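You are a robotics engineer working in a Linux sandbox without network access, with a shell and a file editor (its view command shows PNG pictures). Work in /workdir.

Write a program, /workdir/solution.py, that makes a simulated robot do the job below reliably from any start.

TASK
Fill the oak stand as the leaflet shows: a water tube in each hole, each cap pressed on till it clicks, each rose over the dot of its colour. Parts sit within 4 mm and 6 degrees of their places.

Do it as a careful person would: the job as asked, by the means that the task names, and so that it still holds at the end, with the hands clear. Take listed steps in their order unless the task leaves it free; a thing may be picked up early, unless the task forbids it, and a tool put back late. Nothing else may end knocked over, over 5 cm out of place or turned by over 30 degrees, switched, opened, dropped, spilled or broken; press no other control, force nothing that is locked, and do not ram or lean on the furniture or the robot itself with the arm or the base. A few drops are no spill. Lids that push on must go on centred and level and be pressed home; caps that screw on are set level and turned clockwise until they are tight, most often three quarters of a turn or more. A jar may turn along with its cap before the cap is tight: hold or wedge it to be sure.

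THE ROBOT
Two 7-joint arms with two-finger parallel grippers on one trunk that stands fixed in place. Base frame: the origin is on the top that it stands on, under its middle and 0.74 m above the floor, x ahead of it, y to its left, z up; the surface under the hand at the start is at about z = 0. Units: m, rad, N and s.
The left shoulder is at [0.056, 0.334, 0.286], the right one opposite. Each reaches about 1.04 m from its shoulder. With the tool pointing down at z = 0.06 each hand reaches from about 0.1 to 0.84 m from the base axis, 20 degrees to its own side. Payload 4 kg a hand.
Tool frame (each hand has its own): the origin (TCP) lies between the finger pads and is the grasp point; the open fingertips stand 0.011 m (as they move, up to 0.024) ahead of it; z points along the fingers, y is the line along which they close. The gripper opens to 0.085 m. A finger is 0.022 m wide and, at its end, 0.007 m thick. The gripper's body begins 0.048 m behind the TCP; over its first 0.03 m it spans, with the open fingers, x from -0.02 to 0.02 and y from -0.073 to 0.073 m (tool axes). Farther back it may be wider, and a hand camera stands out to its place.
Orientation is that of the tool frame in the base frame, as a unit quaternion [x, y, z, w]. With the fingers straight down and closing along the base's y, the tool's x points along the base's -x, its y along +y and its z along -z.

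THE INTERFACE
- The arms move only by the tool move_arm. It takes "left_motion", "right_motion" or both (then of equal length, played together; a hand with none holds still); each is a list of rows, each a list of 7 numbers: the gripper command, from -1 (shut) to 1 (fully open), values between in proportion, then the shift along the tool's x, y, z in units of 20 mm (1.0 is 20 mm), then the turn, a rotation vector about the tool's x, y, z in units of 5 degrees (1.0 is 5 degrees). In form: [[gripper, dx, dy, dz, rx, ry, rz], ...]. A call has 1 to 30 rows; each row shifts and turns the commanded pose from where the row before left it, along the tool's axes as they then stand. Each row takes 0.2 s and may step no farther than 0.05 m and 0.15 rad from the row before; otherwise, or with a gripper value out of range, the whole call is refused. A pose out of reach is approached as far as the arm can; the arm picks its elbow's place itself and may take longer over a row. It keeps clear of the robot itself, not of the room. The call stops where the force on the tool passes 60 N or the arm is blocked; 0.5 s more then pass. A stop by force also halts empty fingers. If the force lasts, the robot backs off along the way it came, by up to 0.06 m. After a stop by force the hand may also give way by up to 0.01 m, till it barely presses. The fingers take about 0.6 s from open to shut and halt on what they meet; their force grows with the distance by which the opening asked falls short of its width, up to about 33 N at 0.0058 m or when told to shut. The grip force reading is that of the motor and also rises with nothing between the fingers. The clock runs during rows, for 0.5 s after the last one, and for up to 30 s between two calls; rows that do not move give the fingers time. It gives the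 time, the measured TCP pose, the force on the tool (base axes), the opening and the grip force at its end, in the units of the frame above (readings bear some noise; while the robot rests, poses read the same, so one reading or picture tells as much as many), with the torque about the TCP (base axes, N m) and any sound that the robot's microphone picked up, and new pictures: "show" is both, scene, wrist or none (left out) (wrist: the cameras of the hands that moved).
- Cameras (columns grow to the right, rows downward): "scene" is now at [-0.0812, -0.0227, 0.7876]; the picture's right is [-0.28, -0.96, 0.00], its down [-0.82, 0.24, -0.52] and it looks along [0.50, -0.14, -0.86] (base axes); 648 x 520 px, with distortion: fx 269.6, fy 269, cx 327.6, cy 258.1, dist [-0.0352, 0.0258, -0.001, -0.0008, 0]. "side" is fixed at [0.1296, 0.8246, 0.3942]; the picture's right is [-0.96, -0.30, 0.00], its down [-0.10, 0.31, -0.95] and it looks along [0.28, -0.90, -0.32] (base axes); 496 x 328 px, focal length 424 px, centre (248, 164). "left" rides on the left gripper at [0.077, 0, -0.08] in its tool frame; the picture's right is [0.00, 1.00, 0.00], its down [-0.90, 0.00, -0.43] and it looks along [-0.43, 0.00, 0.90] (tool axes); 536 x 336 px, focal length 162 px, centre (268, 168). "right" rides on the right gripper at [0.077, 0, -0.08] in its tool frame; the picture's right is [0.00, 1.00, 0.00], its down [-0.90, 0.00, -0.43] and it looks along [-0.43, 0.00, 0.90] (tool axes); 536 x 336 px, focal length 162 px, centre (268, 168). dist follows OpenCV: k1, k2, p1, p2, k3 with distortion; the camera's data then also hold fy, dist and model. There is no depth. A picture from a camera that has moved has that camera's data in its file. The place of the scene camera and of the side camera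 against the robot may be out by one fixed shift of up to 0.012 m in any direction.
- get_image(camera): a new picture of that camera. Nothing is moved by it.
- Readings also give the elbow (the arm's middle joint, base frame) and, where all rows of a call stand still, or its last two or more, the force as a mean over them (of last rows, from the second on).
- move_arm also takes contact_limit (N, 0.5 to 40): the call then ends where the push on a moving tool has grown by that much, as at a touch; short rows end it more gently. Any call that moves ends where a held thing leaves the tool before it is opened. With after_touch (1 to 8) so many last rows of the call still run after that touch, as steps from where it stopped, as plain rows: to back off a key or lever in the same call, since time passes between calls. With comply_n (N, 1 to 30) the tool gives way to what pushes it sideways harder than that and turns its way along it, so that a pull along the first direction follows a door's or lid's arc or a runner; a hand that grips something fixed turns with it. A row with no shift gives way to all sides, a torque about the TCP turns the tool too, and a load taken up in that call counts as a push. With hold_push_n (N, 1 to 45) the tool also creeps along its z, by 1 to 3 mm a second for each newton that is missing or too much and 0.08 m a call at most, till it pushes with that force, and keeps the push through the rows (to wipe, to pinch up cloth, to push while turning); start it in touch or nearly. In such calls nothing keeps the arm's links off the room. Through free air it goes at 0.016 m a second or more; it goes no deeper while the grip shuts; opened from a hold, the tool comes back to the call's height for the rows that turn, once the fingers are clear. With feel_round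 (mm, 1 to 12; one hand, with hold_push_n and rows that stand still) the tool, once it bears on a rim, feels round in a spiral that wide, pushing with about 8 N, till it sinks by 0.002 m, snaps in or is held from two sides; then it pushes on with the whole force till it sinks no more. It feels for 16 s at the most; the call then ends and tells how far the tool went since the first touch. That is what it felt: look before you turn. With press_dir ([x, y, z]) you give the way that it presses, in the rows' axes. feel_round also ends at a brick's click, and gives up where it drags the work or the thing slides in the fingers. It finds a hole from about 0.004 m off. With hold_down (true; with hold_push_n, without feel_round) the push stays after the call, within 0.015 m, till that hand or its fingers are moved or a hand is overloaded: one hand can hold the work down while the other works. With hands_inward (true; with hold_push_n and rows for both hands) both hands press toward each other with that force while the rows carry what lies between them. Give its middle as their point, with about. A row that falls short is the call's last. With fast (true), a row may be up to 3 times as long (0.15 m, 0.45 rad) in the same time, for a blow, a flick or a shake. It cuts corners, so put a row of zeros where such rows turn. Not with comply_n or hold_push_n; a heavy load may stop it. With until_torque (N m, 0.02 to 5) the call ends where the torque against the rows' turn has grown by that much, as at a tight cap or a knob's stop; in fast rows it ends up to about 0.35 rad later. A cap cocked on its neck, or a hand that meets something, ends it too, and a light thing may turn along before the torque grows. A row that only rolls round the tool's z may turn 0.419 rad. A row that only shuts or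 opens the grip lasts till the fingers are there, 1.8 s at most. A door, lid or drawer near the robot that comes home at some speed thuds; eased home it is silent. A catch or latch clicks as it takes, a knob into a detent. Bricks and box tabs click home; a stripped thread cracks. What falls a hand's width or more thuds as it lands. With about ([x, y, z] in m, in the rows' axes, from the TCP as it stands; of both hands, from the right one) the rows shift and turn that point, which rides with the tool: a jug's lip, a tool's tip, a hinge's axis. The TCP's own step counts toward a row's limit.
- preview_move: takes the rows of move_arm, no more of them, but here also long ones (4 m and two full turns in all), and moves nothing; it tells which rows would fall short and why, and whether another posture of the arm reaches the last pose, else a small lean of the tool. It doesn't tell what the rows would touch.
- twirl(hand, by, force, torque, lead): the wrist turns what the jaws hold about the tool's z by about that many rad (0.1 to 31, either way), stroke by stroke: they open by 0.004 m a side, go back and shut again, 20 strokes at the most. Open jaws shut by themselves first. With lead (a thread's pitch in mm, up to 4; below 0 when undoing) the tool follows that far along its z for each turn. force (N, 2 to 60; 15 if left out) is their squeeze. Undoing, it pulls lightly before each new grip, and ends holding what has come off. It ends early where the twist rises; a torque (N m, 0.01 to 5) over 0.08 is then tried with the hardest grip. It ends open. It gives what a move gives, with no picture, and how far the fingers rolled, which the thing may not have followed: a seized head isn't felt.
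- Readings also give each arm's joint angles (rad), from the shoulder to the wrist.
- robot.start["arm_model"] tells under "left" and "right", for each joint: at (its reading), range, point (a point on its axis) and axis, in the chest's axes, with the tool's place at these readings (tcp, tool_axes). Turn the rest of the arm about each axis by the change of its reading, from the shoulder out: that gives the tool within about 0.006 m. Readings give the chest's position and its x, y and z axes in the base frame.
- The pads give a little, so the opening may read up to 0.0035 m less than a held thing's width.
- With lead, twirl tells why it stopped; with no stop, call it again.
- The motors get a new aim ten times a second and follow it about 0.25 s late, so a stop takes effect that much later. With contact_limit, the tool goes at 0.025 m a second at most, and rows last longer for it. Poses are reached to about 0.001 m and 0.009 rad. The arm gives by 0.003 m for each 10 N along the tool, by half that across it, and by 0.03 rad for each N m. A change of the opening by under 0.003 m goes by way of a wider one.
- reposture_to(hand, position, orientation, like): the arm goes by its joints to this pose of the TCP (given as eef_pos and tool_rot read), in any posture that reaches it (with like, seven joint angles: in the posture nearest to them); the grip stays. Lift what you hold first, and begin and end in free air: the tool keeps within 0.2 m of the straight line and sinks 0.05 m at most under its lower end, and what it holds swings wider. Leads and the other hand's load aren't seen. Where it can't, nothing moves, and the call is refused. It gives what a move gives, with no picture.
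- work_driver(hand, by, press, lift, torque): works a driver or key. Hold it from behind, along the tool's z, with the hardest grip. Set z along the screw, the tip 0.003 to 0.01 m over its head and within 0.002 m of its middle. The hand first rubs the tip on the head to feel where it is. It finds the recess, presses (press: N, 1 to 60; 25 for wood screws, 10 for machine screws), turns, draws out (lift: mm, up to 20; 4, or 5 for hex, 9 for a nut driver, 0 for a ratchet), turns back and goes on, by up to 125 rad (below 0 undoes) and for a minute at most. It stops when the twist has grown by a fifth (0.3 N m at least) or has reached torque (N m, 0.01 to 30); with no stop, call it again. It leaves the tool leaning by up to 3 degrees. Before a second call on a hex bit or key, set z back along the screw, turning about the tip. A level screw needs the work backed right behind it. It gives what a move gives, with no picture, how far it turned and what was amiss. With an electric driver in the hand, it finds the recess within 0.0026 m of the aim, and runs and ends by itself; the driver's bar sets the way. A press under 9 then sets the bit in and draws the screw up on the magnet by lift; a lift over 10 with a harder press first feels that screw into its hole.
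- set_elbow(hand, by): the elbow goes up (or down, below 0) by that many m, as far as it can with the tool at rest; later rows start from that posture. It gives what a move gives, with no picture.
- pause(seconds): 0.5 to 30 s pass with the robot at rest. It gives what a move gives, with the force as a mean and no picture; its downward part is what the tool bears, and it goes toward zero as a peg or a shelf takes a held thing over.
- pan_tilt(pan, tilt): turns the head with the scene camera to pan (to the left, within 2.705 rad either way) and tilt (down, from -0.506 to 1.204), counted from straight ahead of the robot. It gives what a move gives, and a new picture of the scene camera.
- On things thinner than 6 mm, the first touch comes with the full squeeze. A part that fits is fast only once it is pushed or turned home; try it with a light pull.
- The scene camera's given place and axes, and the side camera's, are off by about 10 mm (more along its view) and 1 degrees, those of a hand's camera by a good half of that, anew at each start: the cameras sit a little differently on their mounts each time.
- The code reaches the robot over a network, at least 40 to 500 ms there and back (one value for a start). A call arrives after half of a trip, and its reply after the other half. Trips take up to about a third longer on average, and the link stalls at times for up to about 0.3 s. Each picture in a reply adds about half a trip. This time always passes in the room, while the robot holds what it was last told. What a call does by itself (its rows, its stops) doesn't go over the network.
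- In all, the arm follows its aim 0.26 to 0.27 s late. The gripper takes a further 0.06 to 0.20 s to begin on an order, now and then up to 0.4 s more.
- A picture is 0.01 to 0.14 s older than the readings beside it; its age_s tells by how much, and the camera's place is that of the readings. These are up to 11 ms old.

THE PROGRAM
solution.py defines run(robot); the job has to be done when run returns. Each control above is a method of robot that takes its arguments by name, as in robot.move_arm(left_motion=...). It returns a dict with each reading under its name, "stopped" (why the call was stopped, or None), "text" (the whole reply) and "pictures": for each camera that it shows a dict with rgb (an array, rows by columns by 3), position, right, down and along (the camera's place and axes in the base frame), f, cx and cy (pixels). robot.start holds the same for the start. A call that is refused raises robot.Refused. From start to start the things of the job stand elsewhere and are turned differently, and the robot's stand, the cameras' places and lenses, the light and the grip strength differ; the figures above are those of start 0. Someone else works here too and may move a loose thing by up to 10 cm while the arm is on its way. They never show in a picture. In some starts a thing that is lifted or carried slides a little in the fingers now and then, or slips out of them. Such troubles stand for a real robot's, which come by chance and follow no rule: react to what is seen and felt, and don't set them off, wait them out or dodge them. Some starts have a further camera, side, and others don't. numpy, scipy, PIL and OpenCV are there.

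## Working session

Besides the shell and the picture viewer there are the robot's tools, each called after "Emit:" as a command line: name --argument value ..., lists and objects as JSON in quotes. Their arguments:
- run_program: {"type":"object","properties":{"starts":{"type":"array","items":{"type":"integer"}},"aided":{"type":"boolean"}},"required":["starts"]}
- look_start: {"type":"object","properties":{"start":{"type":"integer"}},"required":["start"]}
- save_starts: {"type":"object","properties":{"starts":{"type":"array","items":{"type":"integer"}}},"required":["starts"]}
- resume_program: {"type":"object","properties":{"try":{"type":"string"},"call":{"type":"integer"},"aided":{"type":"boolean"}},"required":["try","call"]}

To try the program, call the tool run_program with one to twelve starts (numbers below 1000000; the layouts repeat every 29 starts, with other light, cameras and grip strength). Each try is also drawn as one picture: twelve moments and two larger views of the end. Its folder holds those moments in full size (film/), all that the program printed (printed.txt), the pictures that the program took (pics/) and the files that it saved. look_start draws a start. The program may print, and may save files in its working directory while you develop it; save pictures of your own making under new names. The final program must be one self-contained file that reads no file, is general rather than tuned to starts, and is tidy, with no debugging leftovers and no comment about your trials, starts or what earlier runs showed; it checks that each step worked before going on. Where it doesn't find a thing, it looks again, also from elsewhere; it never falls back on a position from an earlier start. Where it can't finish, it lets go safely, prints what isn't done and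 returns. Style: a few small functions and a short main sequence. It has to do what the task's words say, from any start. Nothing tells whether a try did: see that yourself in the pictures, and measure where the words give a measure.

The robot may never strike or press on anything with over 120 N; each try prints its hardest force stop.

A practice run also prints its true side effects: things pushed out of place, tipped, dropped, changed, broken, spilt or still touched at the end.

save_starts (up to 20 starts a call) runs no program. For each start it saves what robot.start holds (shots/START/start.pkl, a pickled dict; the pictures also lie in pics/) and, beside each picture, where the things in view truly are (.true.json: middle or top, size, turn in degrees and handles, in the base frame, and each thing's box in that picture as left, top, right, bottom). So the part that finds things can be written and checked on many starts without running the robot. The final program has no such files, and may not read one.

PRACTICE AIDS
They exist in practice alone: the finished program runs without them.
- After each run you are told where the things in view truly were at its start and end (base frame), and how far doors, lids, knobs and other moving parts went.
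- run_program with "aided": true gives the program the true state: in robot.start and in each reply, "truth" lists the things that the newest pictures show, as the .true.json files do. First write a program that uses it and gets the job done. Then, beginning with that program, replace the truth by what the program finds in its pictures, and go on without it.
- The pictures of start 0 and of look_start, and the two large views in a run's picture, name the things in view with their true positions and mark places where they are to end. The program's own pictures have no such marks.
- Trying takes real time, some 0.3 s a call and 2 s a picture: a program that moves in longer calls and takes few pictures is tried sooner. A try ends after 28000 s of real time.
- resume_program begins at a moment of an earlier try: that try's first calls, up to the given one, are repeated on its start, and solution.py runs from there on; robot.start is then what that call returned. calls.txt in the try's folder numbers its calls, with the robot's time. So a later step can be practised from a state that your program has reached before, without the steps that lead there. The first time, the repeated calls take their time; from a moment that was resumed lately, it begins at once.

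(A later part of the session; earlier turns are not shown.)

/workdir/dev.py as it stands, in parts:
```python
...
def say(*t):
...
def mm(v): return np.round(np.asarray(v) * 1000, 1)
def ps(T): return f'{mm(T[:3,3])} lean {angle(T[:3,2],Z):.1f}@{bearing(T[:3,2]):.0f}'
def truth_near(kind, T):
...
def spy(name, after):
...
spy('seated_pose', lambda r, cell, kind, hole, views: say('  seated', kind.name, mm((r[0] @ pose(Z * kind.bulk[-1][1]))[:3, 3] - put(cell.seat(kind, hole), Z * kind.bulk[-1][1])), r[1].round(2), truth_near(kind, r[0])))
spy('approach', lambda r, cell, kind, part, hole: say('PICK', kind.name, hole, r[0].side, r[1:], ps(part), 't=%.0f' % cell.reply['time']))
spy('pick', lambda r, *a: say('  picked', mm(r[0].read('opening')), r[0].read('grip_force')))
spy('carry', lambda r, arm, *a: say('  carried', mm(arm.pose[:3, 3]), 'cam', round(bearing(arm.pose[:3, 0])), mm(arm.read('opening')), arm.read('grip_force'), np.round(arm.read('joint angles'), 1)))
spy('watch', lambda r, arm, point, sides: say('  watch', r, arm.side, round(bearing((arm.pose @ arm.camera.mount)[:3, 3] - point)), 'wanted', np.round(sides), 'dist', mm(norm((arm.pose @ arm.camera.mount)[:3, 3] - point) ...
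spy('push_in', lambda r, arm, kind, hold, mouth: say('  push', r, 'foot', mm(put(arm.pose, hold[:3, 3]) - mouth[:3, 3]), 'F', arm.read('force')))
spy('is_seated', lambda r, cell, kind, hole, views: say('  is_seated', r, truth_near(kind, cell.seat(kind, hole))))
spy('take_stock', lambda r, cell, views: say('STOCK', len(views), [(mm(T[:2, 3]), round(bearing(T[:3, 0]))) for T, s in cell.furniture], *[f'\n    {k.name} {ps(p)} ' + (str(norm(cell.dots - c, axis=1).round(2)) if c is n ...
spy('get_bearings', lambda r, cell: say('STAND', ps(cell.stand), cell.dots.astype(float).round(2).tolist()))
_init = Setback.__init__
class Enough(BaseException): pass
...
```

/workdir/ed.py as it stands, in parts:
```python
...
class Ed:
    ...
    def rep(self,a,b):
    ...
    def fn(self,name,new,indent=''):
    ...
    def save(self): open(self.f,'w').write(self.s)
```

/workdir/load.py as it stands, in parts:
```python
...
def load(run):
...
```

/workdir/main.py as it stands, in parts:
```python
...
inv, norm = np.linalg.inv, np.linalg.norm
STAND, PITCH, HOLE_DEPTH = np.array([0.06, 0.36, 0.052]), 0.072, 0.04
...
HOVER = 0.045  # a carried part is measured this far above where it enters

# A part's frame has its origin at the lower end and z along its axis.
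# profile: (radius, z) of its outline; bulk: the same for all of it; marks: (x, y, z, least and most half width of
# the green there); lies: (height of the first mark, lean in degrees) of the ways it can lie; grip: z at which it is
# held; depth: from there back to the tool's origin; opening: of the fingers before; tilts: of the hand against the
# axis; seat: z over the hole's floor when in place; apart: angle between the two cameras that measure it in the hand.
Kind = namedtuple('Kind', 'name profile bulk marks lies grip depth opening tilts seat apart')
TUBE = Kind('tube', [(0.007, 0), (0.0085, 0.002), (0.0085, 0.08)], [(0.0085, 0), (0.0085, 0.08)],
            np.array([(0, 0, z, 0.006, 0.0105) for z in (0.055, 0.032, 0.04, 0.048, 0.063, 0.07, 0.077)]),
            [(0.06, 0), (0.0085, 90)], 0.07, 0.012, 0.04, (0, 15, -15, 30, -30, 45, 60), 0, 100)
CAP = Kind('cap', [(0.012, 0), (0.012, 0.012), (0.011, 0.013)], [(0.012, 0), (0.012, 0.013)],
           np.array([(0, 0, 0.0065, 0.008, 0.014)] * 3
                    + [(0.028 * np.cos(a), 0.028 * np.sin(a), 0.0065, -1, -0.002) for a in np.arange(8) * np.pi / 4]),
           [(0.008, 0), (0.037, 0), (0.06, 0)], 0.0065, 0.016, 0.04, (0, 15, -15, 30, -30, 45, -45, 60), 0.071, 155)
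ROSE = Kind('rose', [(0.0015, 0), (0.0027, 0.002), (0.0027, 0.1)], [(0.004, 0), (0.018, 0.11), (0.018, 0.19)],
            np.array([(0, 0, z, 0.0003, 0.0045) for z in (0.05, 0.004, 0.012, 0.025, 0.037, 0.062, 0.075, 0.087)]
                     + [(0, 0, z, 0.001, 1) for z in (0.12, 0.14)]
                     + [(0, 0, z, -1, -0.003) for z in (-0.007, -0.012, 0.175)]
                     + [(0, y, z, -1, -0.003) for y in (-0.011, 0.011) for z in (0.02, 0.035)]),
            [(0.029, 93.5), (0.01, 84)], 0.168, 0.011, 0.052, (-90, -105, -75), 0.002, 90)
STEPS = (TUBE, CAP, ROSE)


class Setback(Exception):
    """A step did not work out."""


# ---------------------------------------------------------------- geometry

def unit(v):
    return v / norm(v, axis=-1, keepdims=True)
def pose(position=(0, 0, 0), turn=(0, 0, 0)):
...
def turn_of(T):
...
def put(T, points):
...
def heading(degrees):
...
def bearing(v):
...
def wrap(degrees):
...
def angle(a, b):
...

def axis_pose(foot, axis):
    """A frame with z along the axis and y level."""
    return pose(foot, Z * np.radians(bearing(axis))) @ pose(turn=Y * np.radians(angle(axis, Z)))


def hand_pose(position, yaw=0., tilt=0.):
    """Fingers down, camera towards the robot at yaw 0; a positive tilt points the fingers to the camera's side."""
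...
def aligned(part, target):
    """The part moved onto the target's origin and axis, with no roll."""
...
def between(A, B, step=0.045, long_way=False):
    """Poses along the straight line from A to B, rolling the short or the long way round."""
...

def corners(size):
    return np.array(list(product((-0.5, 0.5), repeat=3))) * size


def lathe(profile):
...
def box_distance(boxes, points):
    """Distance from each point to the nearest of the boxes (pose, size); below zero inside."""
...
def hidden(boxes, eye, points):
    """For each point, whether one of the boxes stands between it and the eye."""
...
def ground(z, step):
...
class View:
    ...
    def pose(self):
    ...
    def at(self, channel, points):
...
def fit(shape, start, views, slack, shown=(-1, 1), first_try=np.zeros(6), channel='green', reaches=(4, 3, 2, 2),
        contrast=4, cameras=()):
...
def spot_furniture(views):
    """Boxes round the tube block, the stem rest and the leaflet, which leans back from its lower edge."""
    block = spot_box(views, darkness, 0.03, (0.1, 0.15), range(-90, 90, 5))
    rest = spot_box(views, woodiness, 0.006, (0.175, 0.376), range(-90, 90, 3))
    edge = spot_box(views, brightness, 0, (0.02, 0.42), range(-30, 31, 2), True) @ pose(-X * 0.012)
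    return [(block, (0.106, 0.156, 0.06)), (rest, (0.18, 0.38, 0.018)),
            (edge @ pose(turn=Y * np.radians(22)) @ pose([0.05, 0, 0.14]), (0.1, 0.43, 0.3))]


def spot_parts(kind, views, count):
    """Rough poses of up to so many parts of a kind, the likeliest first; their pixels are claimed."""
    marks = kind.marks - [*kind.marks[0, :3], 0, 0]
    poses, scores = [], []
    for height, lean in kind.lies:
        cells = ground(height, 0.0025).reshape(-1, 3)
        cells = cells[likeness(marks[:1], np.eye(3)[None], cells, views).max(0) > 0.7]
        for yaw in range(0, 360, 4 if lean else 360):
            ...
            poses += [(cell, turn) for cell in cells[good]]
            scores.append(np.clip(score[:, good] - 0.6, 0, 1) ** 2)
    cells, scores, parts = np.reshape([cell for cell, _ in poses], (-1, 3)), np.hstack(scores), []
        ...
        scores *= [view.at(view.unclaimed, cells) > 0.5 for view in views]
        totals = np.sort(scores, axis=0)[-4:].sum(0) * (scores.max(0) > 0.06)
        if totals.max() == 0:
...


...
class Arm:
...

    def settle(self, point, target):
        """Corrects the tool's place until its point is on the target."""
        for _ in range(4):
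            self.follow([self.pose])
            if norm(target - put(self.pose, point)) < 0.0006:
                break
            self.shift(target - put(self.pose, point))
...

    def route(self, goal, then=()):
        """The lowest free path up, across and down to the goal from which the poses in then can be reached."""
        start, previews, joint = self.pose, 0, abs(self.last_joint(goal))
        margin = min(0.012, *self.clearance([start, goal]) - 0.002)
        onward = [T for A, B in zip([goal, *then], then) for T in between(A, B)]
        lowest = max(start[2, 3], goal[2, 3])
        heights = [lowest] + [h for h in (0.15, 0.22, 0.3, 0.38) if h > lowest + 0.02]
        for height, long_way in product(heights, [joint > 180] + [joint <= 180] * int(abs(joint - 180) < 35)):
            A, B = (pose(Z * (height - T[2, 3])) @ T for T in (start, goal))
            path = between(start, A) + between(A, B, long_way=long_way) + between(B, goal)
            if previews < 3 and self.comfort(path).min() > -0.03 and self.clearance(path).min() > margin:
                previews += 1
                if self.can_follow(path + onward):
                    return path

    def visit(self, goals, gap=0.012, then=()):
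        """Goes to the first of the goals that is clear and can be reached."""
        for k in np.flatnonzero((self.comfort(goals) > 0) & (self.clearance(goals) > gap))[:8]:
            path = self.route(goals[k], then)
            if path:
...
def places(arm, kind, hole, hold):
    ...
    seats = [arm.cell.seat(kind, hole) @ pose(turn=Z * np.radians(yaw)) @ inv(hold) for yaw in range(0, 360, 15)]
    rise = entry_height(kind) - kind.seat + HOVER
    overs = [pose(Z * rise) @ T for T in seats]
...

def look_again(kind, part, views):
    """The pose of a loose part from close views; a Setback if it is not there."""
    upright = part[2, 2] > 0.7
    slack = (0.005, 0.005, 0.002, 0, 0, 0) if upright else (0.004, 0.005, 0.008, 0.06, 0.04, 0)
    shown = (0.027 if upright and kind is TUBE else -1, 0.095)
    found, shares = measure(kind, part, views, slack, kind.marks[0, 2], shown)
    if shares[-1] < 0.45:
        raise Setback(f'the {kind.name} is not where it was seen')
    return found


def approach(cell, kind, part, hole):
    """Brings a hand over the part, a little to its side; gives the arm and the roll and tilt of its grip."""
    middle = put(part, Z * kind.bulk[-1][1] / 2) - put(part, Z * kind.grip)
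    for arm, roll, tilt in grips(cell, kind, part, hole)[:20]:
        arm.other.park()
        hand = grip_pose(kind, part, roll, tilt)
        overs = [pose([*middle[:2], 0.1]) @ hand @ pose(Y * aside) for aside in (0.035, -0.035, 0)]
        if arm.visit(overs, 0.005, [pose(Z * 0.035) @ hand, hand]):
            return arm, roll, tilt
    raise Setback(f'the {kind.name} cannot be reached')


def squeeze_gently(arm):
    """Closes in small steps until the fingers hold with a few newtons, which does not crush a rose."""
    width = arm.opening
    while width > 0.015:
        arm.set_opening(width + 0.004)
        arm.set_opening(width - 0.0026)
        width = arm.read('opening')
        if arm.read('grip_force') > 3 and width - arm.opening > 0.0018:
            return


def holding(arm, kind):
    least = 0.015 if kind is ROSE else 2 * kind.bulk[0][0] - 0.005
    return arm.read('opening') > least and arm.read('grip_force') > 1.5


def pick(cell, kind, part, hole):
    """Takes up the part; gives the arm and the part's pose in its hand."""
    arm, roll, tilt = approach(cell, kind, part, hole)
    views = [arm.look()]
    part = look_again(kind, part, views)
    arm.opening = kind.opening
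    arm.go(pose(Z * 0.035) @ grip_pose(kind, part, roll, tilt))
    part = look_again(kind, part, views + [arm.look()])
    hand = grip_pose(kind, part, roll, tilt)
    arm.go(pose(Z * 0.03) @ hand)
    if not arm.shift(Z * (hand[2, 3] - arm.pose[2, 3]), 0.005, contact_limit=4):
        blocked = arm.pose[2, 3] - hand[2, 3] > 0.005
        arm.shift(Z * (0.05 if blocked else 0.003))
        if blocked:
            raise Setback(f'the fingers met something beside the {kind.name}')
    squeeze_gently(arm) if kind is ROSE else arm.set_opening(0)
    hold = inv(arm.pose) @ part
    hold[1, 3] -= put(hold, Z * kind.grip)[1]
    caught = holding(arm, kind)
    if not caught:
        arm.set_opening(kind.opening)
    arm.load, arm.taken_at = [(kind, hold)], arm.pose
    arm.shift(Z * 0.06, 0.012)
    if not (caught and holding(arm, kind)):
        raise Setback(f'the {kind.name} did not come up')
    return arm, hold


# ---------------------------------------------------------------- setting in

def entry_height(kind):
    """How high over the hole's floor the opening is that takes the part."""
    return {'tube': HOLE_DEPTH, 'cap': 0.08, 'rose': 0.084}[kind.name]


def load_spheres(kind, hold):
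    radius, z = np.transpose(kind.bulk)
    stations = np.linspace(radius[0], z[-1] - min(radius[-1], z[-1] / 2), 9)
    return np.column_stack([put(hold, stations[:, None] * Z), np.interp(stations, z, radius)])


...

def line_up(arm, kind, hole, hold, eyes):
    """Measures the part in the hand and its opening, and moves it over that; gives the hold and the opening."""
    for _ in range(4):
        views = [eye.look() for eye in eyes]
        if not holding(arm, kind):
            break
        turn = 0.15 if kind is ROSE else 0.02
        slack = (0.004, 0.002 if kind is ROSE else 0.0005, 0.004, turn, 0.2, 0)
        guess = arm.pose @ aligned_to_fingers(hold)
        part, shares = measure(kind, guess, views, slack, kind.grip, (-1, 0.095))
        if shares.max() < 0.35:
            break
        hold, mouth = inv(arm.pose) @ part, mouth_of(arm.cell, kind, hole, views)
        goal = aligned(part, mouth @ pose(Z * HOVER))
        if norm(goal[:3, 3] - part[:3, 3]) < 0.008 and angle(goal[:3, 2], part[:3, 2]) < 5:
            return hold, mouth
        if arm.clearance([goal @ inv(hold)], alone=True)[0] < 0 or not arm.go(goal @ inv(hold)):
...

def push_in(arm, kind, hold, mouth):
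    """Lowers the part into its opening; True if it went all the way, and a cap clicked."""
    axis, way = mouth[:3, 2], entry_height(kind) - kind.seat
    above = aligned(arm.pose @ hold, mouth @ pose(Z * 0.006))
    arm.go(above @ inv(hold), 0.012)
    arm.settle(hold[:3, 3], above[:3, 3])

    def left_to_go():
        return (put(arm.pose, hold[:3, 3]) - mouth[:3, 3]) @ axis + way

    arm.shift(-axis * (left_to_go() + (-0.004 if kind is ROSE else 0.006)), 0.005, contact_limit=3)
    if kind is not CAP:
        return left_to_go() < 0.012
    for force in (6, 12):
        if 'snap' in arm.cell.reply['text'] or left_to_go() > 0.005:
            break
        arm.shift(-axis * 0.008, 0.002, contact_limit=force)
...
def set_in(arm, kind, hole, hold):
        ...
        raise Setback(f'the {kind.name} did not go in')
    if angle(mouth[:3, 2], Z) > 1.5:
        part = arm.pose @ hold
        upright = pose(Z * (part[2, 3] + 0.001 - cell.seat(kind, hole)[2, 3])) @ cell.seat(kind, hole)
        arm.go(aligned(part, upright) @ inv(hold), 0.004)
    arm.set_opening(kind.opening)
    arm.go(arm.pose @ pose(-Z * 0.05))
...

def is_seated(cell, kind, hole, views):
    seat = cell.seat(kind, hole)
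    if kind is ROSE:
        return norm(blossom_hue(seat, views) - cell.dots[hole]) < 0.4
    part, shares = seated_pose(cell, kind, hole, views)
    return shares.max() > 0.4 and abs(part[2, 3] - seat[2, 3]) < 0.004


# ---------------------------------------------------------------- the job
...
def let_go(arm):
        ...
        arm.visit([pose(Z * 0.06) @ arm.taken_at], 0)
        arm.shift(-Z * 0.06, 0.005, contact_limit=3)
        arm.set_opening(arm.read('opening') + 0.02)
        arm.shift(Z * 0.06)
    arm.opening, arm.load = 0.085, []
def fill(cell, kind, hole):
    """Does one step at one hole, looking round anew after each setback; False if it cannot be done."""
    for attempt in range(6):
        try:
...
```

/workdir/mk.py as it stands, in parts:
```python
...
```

```bash
cd /workdir && python - <<'E'
from ed import Ed
e=Ed()
a=e.s.index("# A part's frame has"); b=e.s.index("STEPS = (TUBE")
e.s=e.s[:a]+'''# A part's frame has its origin at the lower end and z along its axis.
#   profile, bulk: (radius, z) of the outline that is measured, and of all of it
#   marks: (x, y, z, least and most half width of the green there; below zero: distance from any green)
#   lies: (height of the first mark, lean in degrees, z up to which it is covered) of the ways it can lie
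#   grip, depth: z at which it is held, and from there back to the tool's origin
#   opening, tilts: of the fingers before the grip, and of the hand against the axis
#   entry, seat: height over the hole's floor of the opening that takes it, and of its lower end when in place
#   apart: angle between the two cameras that measure it in the hand
Kind = namedtuple('Kind', 'name profile bulk marks lies grip depth opening tilts entry seat apart')
TUBE = Kind(name='tube', profile=[(0.007, 0), (0.0085, 0.002), (0.0085, 0.08)], bulk=[(0.0085, 0), (0.0085, 0.08)],
            marks=np.array([(0, 0, z, 0.006, 0.0105) for z in (0.055, 0.007, 0.012, 0.022, 0.032, 0.04, 0.048, 0.063,
                                                               0.07, 0.074)]),
            lies=[(0.06, 0, 0.027), (0.0085, 90, -1)], grip=0.07, depth=0.012, opening=0.04,
            tilts=(0, 15, -15, 30, -30, -45, -60, 60, 90), entry=HOLE_DEPTH, seat=0, apart=100)
CAP = Kind(name='cap', profile=[(0.012, 0), (0.012, 0.012), (0.011, 0.013)], bulk=[(0.012, 0), (0.012, 0.013)],
           marks=np.array([(0, 0, 0.0065, 0.007, 0.014)] * 3
                          + [(0.028 * np.cos(a), 0.028 * np.sin(a), 0.0065, -1, -0.002) for a in np.arange(8) * np.pi / 4]),
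           lies=[(0.008, 0, -1), (0.037, 0, -1), (0.06, 0, -1)], grip=0.0065, depth=0.016, opening=0.04,
           tilts=(0, 15, -15, 30, -30, 45, -45, 60), entry=0.08, seat=0.071, apart=155)
ROSE = Kind(name='rose', profile=[(0.0015, 0), (0.0027, 0.002), (0.0027, 0.1)],
            bulk=[(0.004, 0), (0.018, 0.11), (0.018, 0.19)],
            marks=np.array([(0, 0, z, 0.0003, 0.0045) for z in (0.05, 0.004, 0.012, 0.025, 0.037, 0.062, 0.075, 0.087)]
                           + [(0, 0, z, 0.001, 1) for z in (0.12, 0.14)]
                           + [(0, 0, z, -1, -0.003) for z in (-0.007, -0.012, 0.175)]
                           + [(0, y, z, -1, -0.003) for y in (-0.011, 0.011) for z in (0.02, 0.035)]),
            lies=[(0.029, 93.5, -1), (0.01, 84, -1)], grip=0.168, depth=0.011, opening=0.052,
            tilts=(-90, -105, -75), entry=0.084, seat=0.002, apart=90)
ASKEW_CAP = CAP._replace(tilts=(-30, -45, 45, 60, -60))
'''+e.s[b:]
e.rep("spot_box(views, darkness, 0.03, (0.1, 0.15), range(-90, 90, 5))","spot_box(views, darkness, 0.03, (0.12, 0.16), range(-90, 90, 5))")
e.rep("(0.106, 0.156, 0.06)","(0.11, 0.156, 0.06)")
e.rep('''    marks = kind.marks - [*kind.marks[0, :3], 0, 0]
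    poses, scores = [], []
    for height, lean in kind.lies:
''','''    poses, scores = [], []
    for height, lean, covered in kind.lies:
        marks = kind.marks[kind.marks[:, 2] > covered] - [*kind.marks[0, :3], 0, 0]
''')
e.rep("scores.append(np.clip(score[:, good] - 0.6, 0, 1) ** 2)","scores.append(np.clip(score[:, good] - 0.6, 0, 1) ** 2 * (1 - height))")
e.rep("(scores.max(0) > 0.06)","(scores.max(0) > 0.055)")
e.rep('''def corners(size):''','''def middle(kind, part):
    return put(part, Z * kind.bulk[-1][1] / 2)


def end_for_end(kind, part):
    return part @ pose(Z * kind.bulk[-1][1], Y * np.pi)


def corners(size):''')
e.fn('settle','''    def settle(self, point, target):
        """Corrects the tool's place until its point is on the target."""
        for _ in range(3):
            if norm(target - put(self.pose, point)) > 0.0007:
                self.shift(target - put(self.pose, point))
''','    ')
e.fn('route','''    def route(self, goal, then=()):
        """The lowest free path up, across and down to the goal from which the poses in then can be reached."""
        start, previews, joint = self.pose, 0, abs(self.last_joint(goal))
        margin = min(0.012, *self.clearance([start, goal]) - 0.002)
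        onward = [T for A, B in zip([goal, *then], then) for T in between(A, B)]
        lowest = max(min(start[2, 3], goal[2, 3]), 0.13)
        heights = [lowest] + [h for h in (0.17, 0.22, 0.3, 0.38) if h > lowest + 0.02]
        rounds = [joint > 180] + [joint <= 180] * int(abs(joint - 180) < 35)
        for height, long_way in product(heights, rounds):
            ways_up = [[pose(way * max(height - T[2, 3], 0) / way[2]) @ T for way in (Z, -T[:3, 2]) if way[2] > 0.45]
                       for T in (start, goal)]
            paths = (between(start, A) + between(A, B, long_way=long_way) + between(B, goal) for A, B in product(*ways_up))
            path = next((p for p in paths if self.comfort(p).min() > -0.03 and self.clearance(p).min() > margin), None)
            if path and self.can_follow(path + onward):
                return path
            previews += bool(path)
            if previews == 3:
                break
''','    ')
e.rep("(self.clearance(goals) > gap))[:8]","(self.clearance(goals) > gap))[:16]")
e.fn('watch','''def watch(arm, point, sides, elevation=25):
    """Brings the hand's camera to see the point from about one of these sides; False if there is no such place."""
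    boxes, options = arm.cell.boxes(), []
    for side, distance in product(range(0, 360, 15), (0.16, 0.19, 0.23, 0.27)):
        eye = point + distance * (heading(side) * np.cos(np.radians(elevation)) + Z * np.sin(np.radians(elevation)))
        cost = abs(wrap(np.subtract(sides, side))).min() / 20 + distance * 15 + max(-arm.sign * heading(side)[1], 0) * 3
        if cost < 8 and not hidden(boxes, eye, point + 0.02 * unit(eye - point)):
            for tilt, roll in product((30, 45, 60), (-np.pi / 2, np.pi / 2)):
                goal = hand_pose(eye, side, tilt) @ pose(turn=Z * roll) @ pose(-arm.camera.mount[:3, 3])
                options.append((cost + tilt / 60 + max(0.06 - arm.comfort([goal])[0], 0) * 30, goal))
    return bool(options) and arm.visit([goal for _, goal in sorted(options, key=lambda option: option[0])], 0.015)
''')
e.fn('squeeze_gently','''def squeeze_gently(arm):
    """Closes in small steps until the fingers get no farther; so they hold with a few newtons and crush no rose."""
    width = arm.opening
    while width > 0.015:
        arm.set_opening(width + 0.004)
        arm.set_opening(width - 0.0031)
        width = arm.read('opening')
        if arm.read('grip_force') > 2.5 and width - arm.opening > 0.0025:
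            return
''')
e.fn('look_again','''def look_again(kind, part, views):
    """The pose of a loose part from close views; a Setback if it is not there."""
    upright, depth = part[2, 2] > 0.7, len(views) > 1
    slack = (0.005, 0.005, 0.003 * depth, 0, 0, 0) if upright else (0.004 * depth, 0.005, 0.008, 0.06, 0.04 * depth, 0)
    shown = (kind.lies[0][2] if upright else -1, 0.095)
    found, shares = measure(kind, part, views, slack, kind.marks[0, 2], shown)
    if kind is CAP and shares[-1] < 0.8:
        centre = pose(middle(CAP, found) + 0.0055 * Z)
        on_side = [fit(lathe(CAP.profile) - Z * 0.0065, centre @ axis_pose(0, heading(yaw)), views,
                       (0.002, 0.004, 0.004, 0.3, 0, 0)) for yaw in range(0, 180, 30)]
        found, shares = max([(found, shares + 0.1)] + [(T @ pose(-Z * 0.0065), met) for T, met in on_side],
                            key=lambda result: result[1].sum())
    if shares[-1] < 0.55:
        raise Setback(f'the {kind.name} is not where it was seen')
    return found


def hollowness(view, face, inner, solid):
    """How much darker the ring of this radius on an end face is than the solid points (in the face's frame)."""
    return np.median(view.at(view.rgb[1], put(face, solid))) / np.median(view.at(view.rgb[1], put(face, lathe([(inner, 0)]))))


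def is_upright(cap, view):
    """A cap's top has a narrow hole, its underside a wide and dark one."""
    return cap[2, 2] > 0.7 and hollowness(view, cap @ pose(Z * 0.013), 0.0068, lathe([(0.0103, 0)])) < 1.5


def open_end_up(cell, tube):
    """Looks at an end of a lying tube; gives its pose with z towards the open end."""
    for arm in sorted(cell.arms, key=lambda arm: -arm.sign * tube[1, 3]):
        arm.other.park()
        if watch(arm, middle(TUBE, tube), (bearing(tube[:3, 2]), bearing(-tube[:3, 2])), 40):
            view = arm.look()
            tube = look_again(TUBE, tube, [view])
            if put(inv(tube), view.pose[:3, 3])[2] < 0:
                tube = end_for_end(TUBE, tube)
            is_open = hollowness(view, tube @ pose(Z * 0.08), 0.004, np.outer(np.arange(-0.06, -0.02, 0.005), Z)) > 1.6
            return tube if is_open else end_for_end(TUBE, tube)
    raise Setback('the lying tube cannot be looked at')
''')
e.fn('approach','''def approach(cell, kind, part, hole):
    """Brings a hand over the part, a little to its side; gives the arm and the roll and tilt of its grip."""
    shift = (middle(kind, part) - put(part, Z * kind.grip)) * [1, 1, 0] + 0.1 * Z
    for arm, roll, tilt in grips(cell, kind, part, hole)[:20]:
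        arm.other.park()
        hand = grip_pose(kind, part, roll, tilt)
        overs = [pose(shift) @ hand @ pose(Y * aside) for aside in (0.035, -0.035, 0)]
        if arm.visit(overs, 0.005, [pose(Z * 0.035) @ hand, hand]):
            return arm, roll, tilt
    raise Setback(f'the {kind.name} cannot be reached')
''')
e.fn('pick','''def pick(cell, kind, part, hole):
    """Takes up the part; gives the arm and the part's pose in its hand."""
    if kind is TUBE and part[2, 2] < 0.7:
        part = open_end_up(cell, part)
    arm, roll, tilt = approach(cell, kind, part, hole)
    views = [arm.look()]
    seen = look_again(kind, part, views)
    if angle(seen[:3, 2], part[:3, 2]) < 45:
        arm.opening = kind.opening
        arm.go(pose(Z * 0.035) @ grip_pose(kind, seen, roll, tilt))
        views.append(arm.look())
        seen = look_again(kind, seen, views)
    if kind is CAP and not is_upright(seen, views[-1]):
        turn_cap(cell, seen, hole)
        raise Setback('the cap had to be turned')
    return arm, lift(arm, kind, seen, grip_pose(kind, seen, roll, tilt))


def lift(arm, kind, part, hand):
    """Goes down to the grip, closes and lifts; gives the part's pose in the hand."""
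    arm.go(pose(Z * 0.03) @ hand)
    if not arm.shift(Z * (hand[2, 3] - arm.pose[2, 3]), 0.005, contact_limit=4):
        blocked = arm.pose[2, 3] - hand[2, 3] > 0.005
        arm.shift(Z * (0.05 if blocked else 0.003))
        if blocked:
            raise Setback(f'the fingers met something beside the {kind.name}')
    squeeze_gently(arm) if kind is ROSE else arm.set_opening(0)
    hold = inv(arm.pose) @ part
    hold[1, 3] -= put(hold, Z * kind.grip)[1]
    if not holding(arm, kind):
        arm.set_opening(kind.opening)
    arm.load, arm.taken_at = [(kind, hold)], arm.pose
    arm.shift(Z * 0.06, 0.012)
    if not holding(arm, kind):
        raise Setback(f'the {kind.name} did not come up')
    return hold


def turn_cap(cell, cap, hole):
    """Takes a cap that lies on its side or upside down to a free spot and tips it onto a face, a quarter at a time."""
    arm, hold = pick(cell, ASKEW_CAP, cap, hole)
    tilt = np.degrees(np.arcsin(arm.pose[2, 0]))
    tilts, centre = (tilt - np.copysign(90, tilt), tilt), middle(CAP, hold)
    spots = ground(0.05, 0.03).reshape(-1, 3)
    spots = spots[box_distance(cell.boxes()[1:], spots - 0.045 * Z) > 0.05]
    spots = sorted(spots, key=lambda spot: norm(spot - cell.stand[:3, 3] - 0.1 * X))[:12]
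    for spot, yaw in product(spots, range(0, 360, 30)):
        tipped, back = (hand_pose(spot, yaw, t) @ pose(-centre) for t in tilts)
        low = [pose(-Z * 0.025) @ T for T in (tipped, back)]
        if arm.clearance(low, alone=True).min() > 0.005 and arm.visit([tipped], 0.005, low):
            break
    else:
        raise Setback('there is no room to turn the cap')
    set_down(arm, 0.03)
    if cap[2, 2] > 0.7:
        cap = axis_pose(put(arm.pose, centre) * [1, 1, 0] + 0.012 * Z, heading(yaw)) @ pose(-Z * 0.0065)
        hand = hand_pose(middle(CAP, cap) + 0.004 * Z, yaw, tilt) @ pose(-Z * CAP.depth)
        arm.go(pose(Z * 0.004) @ arm.pose)
        arm.follow([pose(middle(CAP, cap)) @ T @ pose(-middle(CAP, cap)) @ arm.pose for T in
                    between(np.eye(4), pose(turn=turn_of(hand @ inv(arm.pose))))])
        lift(arm, CAP, cap, hand)
        arm.go(tipped)
        set_down(arm, 0.04)
    arm.shift(Z * 0.06)


def set_down(arm, opening):
    arm.shift(-Z * 0.06, 0.005, contact_limit=3)
    arm.set_opening(opening)
    arm.load = []
''')
e.s=e.s.replace('''def entry_height(kind):
    """How high over the hole's floor the opening is that takes the part."""
    return {'tube': HOLE_DEPTH, 'cap': 0.08, 'rose': 0.084}[kind.name]


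''','').replace('entry_height(kind)','kind.entry')
e.rep("        arm.shift(-Z * 0.06, 0.005, contact_limit=3)\n        arm.set_opening(arm.read('opening') + 0.02)\n","        set_down(arm, arm.load[0][0].opening)\n")
e.fn('push_in','''def push_in(arm, kind, hold, mouth):
    """Lowers the part into its opening; True if it went all the way, and a cap clicked."""
    above = aligned(arm.pose @ hold, mouth @ pose(Z * 0.006))
    arm.go(above @ inv(hold), 0.012)
    arm.settle(hold[:3, 3], above[:3, 3])

    def left_to_go():
        return put(inv(mouth) @ arm.pose, hold[:3, 3])[2] + kind.entry - kind.seat

    for force in (3, 7, 12) if kind is CAP else (7, 12):
        arm.shift(-mouth[:3, 2] * (left_to_go() + (0.006 if kind is CAP else 0.001)), 0.005, contact_limit=force)
        done = 'snap' in arm.cell.reply['text'] if kind is CAP else left_to_go() < 0.004
        if done or left_to_go() > kind.entry - kind.seat - 0.003:
            break
    return done
''')
e.fn('line_up','''def line_up(arm, kind, hole, hold, eyes):
    """Measures the part in the hand and its opening, and moves it over that; gives the hold and the opening."""
    for _ in range(5):
        views = [eye.look() for eye in eyes]
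        slack = (0.004, 0.002, 0.004, 0.15, 0.2, 0) if kind is ROSE else (0.004, 0.0005, 0.004, 0.02, 0.2, 0)
        part, shares = measure(kind, arm.pose @ aligned_to_fingers(hold), views, slack, kind.grip, (-1, 0.095))
        if shares.max() < 0.35 or not holding(arm, kind):
            break
        hold, mouth = inv(arm.pose) @ part, mouth_of(arm.cell, kind, hole, views)
        goal = aligned(part, mouth @ pose(Z * HOVER))
        if norm(goal[:3, 3] - part[:3, 3]) < 0.008 and angle(goal[:3, 2], part[:3, 2]) < 6:
            return hold, mouth
        if arm.clearance([goal @ inv(hold)], alone=True)[0] < 0 or not arm.go(goal @ inv(hold)):
            break
    raise Setback(f'the {kind.name} could not be lined up')
''')
e.rep('''    if angle(mouth[:3, 2], Z) > 1.5:
        part = arm.pose @ hold
        upright = pose(Z * (part[2, 3] + 0.001 - cell.seat(kind, hole)[2, 3])) @ cell.seat(kind, hole)
        arm.go(aligned(part, upright) @ inv(hold), 0.004)
''','''    seat = cell.seat(kind, hole)
    upright = aligned(arm.pose @ hold, pose(Z * (put(arm.pose, hold[:3, 3])[2] - seat[2, 3])) @ seat)
    arm.go(upright @ inv(hold), 0.004)
    arm.settle(put(hold, Z * kind.grip), put(upright, Z * kind.grip))
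''')
e.fn('is_seated','''def is_seated(cell, kind, hole, views):
    seat = cell.seat(kind, hole)
    if kind is ROSE:
        above_cap = ROSE.marks[(ROSE.marks[:, 2] > 0.085) & (ROSE.marks[:, 3] > 0)]
        return likeness(above_cap * [1, 1, 1, 1, 9], seat[None, :3, :3], seat[None, :3, 3], views).min() > 0.6
    part, shares = seated_pose(cell, kind, hole, views)
    return shares.max() > 0.4 and abs(part[2, 3] - seat[2, 3]) < 0.004
''')
e.rep("for attempt in range(6):","for attempt in range(8):")
e.rep("def axis_pose(foot, axis):\n    \"\"\"A frame with z along the axis and y level.\"\"\"\n    return pose(foot,","def axis_pose(foot, axis):\n    \"\"\"A frame with z along the axis and y level.\"\"\"\n    return pose(foot,")
e.save()
e=Ed('dev.py')
e.rep("_init = Setback.__init__","""spy('hollowness', lambda r, *a: say('  hollow %.2f' % r))
spy('look_again', lambda r, kind, part, views: say('  look_again', ps(r), truth_near(kind, r)) if r[2, 2] < 0.7 and kind is not ROSE else None)
spy('set_down', lambda r, arm, o: say('  set_down', mm(arm.pose[:3, 3])))
_init = Setback.__init__""")
e.save()
E
cat > drop.py <<'E'

DROPS = {('tube', 1): 0.4, ('tube', 3): 0.7, ('cap', 0): 0.4, ('cap', 2): 0.6, ('cap', 3): 0.7, ('rose', 1): 0.3, ('rose', 3): 0.6}
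_carry = carry
def carry(arm, kind, hole, hold):
    share = DROPS.pop((kind.name, hole), None)
    if share is None: return _carry(arm, kind, hole, hold)
    paths = (arm.route(over, [seated]) for _, over, seated in places(arm, kind, hole, hold)[:12])
    path = next((path for path in paths if path), None)
    k = max(int(len(path) * share), 1)
    arm.follow(path[:k]); arm.opening = 0.06; arm.follow(path[k:k + 2])
    say('DROPPED', mm(arm.pose[:3, 3]))
    raise Setback('dropped on purpose')
E
python mk.py --max 3 && python -c "import solution"
```

```text
(no output)
```

```bash
cd /workdir && python - <<'E'
from ed import Ed
e=Ed()
e.fn('turn_cap','''def turn_cap(cell, cap, hole):
    """Takes a cap that lies on its side or upside down to a free spot and tips it over, a quarter turn at a time."""
    arm, hold = pick(cell, ASKEW_CAP, cap, hole)
    tilt = np.degrees(np.arcsin(arm.pose[2, 0]))
    spots = ground(0.012, 0.03).reshape(-1, 3)
    spots = sorted(spots[box_distance(cell.boxes()[1:], spots) > 0.055], key=lambda spot: norm(spot - [0.35, 0, 0]))
    lows = np.array([hand_pose(spot, yaw, tilt - np.copysign(90, tilt)) @ pose(-middle(CAP, hold))
                     for spot, yaw in product(spots[:12], range(0, 360, 30))])
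    if not arm.visit(pose(Z * 0.04) @ lows[arm.clearance(pose(Z * 0.012) @ lows, alone=True) > 0.006]):
        raise Setback('there is no room to turn the cap')
    tipped = set_down(arm) @ hold
    if cap[2, 2] > 0.7:
        centre = middle(CAP, tipped) * [1, 1, 0] + 0.012 * Z
        turn_cap(cell, axis_pose(centre, -tipped[:3, 2] * [1, 1, 0]) @ pose(-Z * CAP.grip), hole)
''')
e.fn('set_down','''def set_down(arm):
    """Lowers the load until it touches, lets go and rises; gives the tool's pose at letting go."""
    arm.shift(-Z * 0.06, 0.005, contact_limit=3)
    arm.set_opening(arm.load[0][0].opening)
    arm.load, at = [], arm.pose
    arm.shift(Z * 0.06)
    return at
''')
e.rep("        set_down(arm, arm.load[0][0].opening)\n        arm.shift(Z * 0.06)\n","        set_down(arm)\n")
e.rep('''        for k in np.flatnonzero((self.comfort(goals) > 0) & (self.clearance(goals) > gap))[:16]:''',
'''        for k in np.flatnonzero((self.comfort(goals) > 0) & (self.clearance(goals) > gap))[:16] if len(goals) else ():''')
e.rep("return bool(options) and arm.visit(","return arm.visit(")
e.rep("view.pose[:3, 3])[2] < 0:\n                tube","view.pose[:3, 3])[2] < 0.04:\n                tube")
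e.rep("def watch(arm, point, sides, elevation=25):","def watch(arm, point, sides, elevation=25, leeway=75):")
e.rep('''        cost = abs(wrap(np.subtract(sides, side))).min() / 20 + distance * 15 + max(-arm.sign * heading(side)[1], 0) * 3
        if cost < 8 and not''','''        off = abs(wrap(np.subtract(sides, side))).min()
        cost = off / 20 + distance * 15 + max(-arm.sign * heading(side)[1], 0) * 3
        if off < leeway and not''')
e.rep("bearing(-tube[:3, 2])), 40):","bearing(-tube[:3, 2])), 40, 35):")
e.save()
e=Ed('dev.py')
e.rep("lambda r, arm, o: say('  set_down', mm(arm.pose[:3, 3]))","lambda r, arm: say('  set_down', mm(r[:3, 3]))")
e.rep("lambda r, arm, point, sides: say(","lambda r, arm, point, sides, *a: say(")
e.save()
E
python mk.py --max 3 && python -c "import solution"
```

```text
(no output)
```

Emit:
run_program --starts '[8,14]' --aided true

```text
start 8: the program ran to its end; ended at 578 s after 337 calls; force stops 0; side effects: none; picture: runs/022_start8/film.png
truly, at the start (base frame, m): water tube middle [0.175, 0.329, 0.045], turned -96.0 degrees; single rose middle [0.343, -0.382, 0.027], turned -95.0 degrees; water tube middle [0.169, 0.274, 0.045], turned -96.0 degrees; single rose middle [0.364, -0.157, 0.026], turned -88.0 degrees; water tube middle [0.164, 0.218, 0.045], turned -96.0 degrees; single rose middle [0.336, -0.456, 0.027], turned -94.0 degrees; water tube middle [0.228, 0.296, 0.045], turned -96.0 degrees; single rose middle [0.357, -0.237, 0.027], turned -97.0 degrees; water tube middle [0.222, 0.24, 0.045], turned -96.0 degrees; single rose middle [0.35, -0.309, 0.029], turned -92.0 degrees; pierced cap middle [0.012, 0.138, 0.007], turned 14.0 degrees; pierced cap middle [0.324, 0.245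, 0.007], turned 130.0 degrees; pierced cap middle [0.284, 0.186, 0.007], turned -14.0 degrees; pierced cap middle [0.063, 0.401, 0.007], turned -88.0 degrees; pierced cap middle [0.317, 0.299, 0.007], turned -24.0 degrees; leaflet middle [0.467, 0.116, 0.133], turned -90.0 degrees
truly, at the end (base frame, m): water tube middle [0.247, 0.081, 0.012], turned 88.0 degrees; single rose middle [0.343, -0.382, 0.027], turned -95.0 degrees; water tube middle [-0.073, 0.159, 0.008], turned 91.0 degrees; single rose middle [0.364, -0.157, 0.026], turned -88.0 degrees; water tube middle [0.116, 0.064, 0.052], turned -137.0 degrees; single rose middle [0.336, -0.456, 0.027], turned -94.0 degrees; water tube middle [0.114, -0.008, 0.052], turned -67.0 degrees; single rose middle [0.357, -0.237, 0.027], turned -97.0 degrees; water tube middle [0.246, 0.052, 0.012], turned 94.0 degrees; single rose middle [0.35, -0.309, 0.029], turned -92.0 degrees; pierced cap middle [0.012, 0.138, 0.007], turned 14.0 degrees; pierced cap middle [0.324, 0.245, 0.007], turned 130.0 degrees; pierced cap middle [0.284, 0.186, 0.007], turned -14.0 degrees; pierced cap middle [0.063, 0.401, 0.007], turned -88.0 degrees; pierced cap middle [0.317, 0.299, 0.007], turned -24.0 degrees; cork mat middle [0.25, 0.05, 0.002], turned -90.0 degrees
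hole 1: the tube did not go in
hole 1: the tube could not be lined up
hole 1: the tube could not be lined up
stopped early

start 14: the program ran to its end; ended at 874 s after 535 calls; force stops 0; side effects: tube rose0 broken; picture: runs/022_start14/film.png
truly, at the start (base frame, m): water tube middle [0.311, 0.277, 0.045], turned -71.0 degrees; single rose middle [0.36, -0.487, 0.027], turned -100.0 degrees; water tube middle [0.329, 0.224, 0.045], turned -71.0 degrees; single rose middle [0.401, -0.264, 0.026], turned -94.0 degrees; water tube middle [0.347, 0.171, 0.045], turned -71.0 degrees; single rose middle [0.346, -0.56, 0.027], turned -99.0 degrees; water tube middle [0.373, 0.268, 0.045], turned -71.0 degrees; single rose middle [0.387, -0.343, 0.027], turned -102.0 degrees; water tube middle [0.391, 0.215, 0.045], turned -71.0 degrees; single rose middle [0.374, -0.414, 0.029], turned -97.0 degrees; pierced cap middle [0.428, -0.171, 0.007], turned 28.0 degrees; pierced cap middle [0.213, 0.083, 0.007], turned -96.0 degrees; pierced cap middle [0.648, -0.241, 0.007], turned -126.0 degrees; pierced cap middle [0.268, 0.115, 0.007], turned -109.0 degrees; pierced cap middle [0.334, -0.11, 0.007], turned -149.0 degrees; leaflet middle [0.623, 0.09, 0.133], turned -89.0 degrees
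truly, at the end (base frame, m): water tube middle [0.264, 0.014, 0.052], turned -79.0 degrees; single rose middle [0.265, 0.012, 0.111], turned 36.0 degrees; water tube middle [0.264, -0.202, 0.052], turned -102.0 degrees; single rose middle [0.267, -0.056, 0.11], turned 10.0 degrees; water tube middle [0.266, -0.057, 0.052], turned -131.0 degrees; single rose middle [0.266, -0.129, 0.11], turned 36.0 degrees; water tube middle [0.266, -0.274, 0.052], turned -115.0 degrees; single rose middle [0.262, -0.205, 0.111], turned 54.0 degrees; water tube middle [0.265, -0.13, 0.052], turned -70.0 degrees; single rose middle [0.269, -0.274, 0.111], turned 22.0 degrees; pierced cap middle [0.265, 0.014, 0.09], turned 16.0 degrees; pierced cap middle [0.263, -0.203, 0.09], turned -56.0 degrees; pierced cap middle [0.266, -0.274, 0.09], turned -66.0 degrees; pierced cap middle [0.265, -0.13, 0.09], turned -116.0 degrees; pierced cap middle [0.266, -0.057, 0.09], turned 46.0 degrees; stem rest middle [0.38, -0.414, 0.018], turned -100.0 degrees
```

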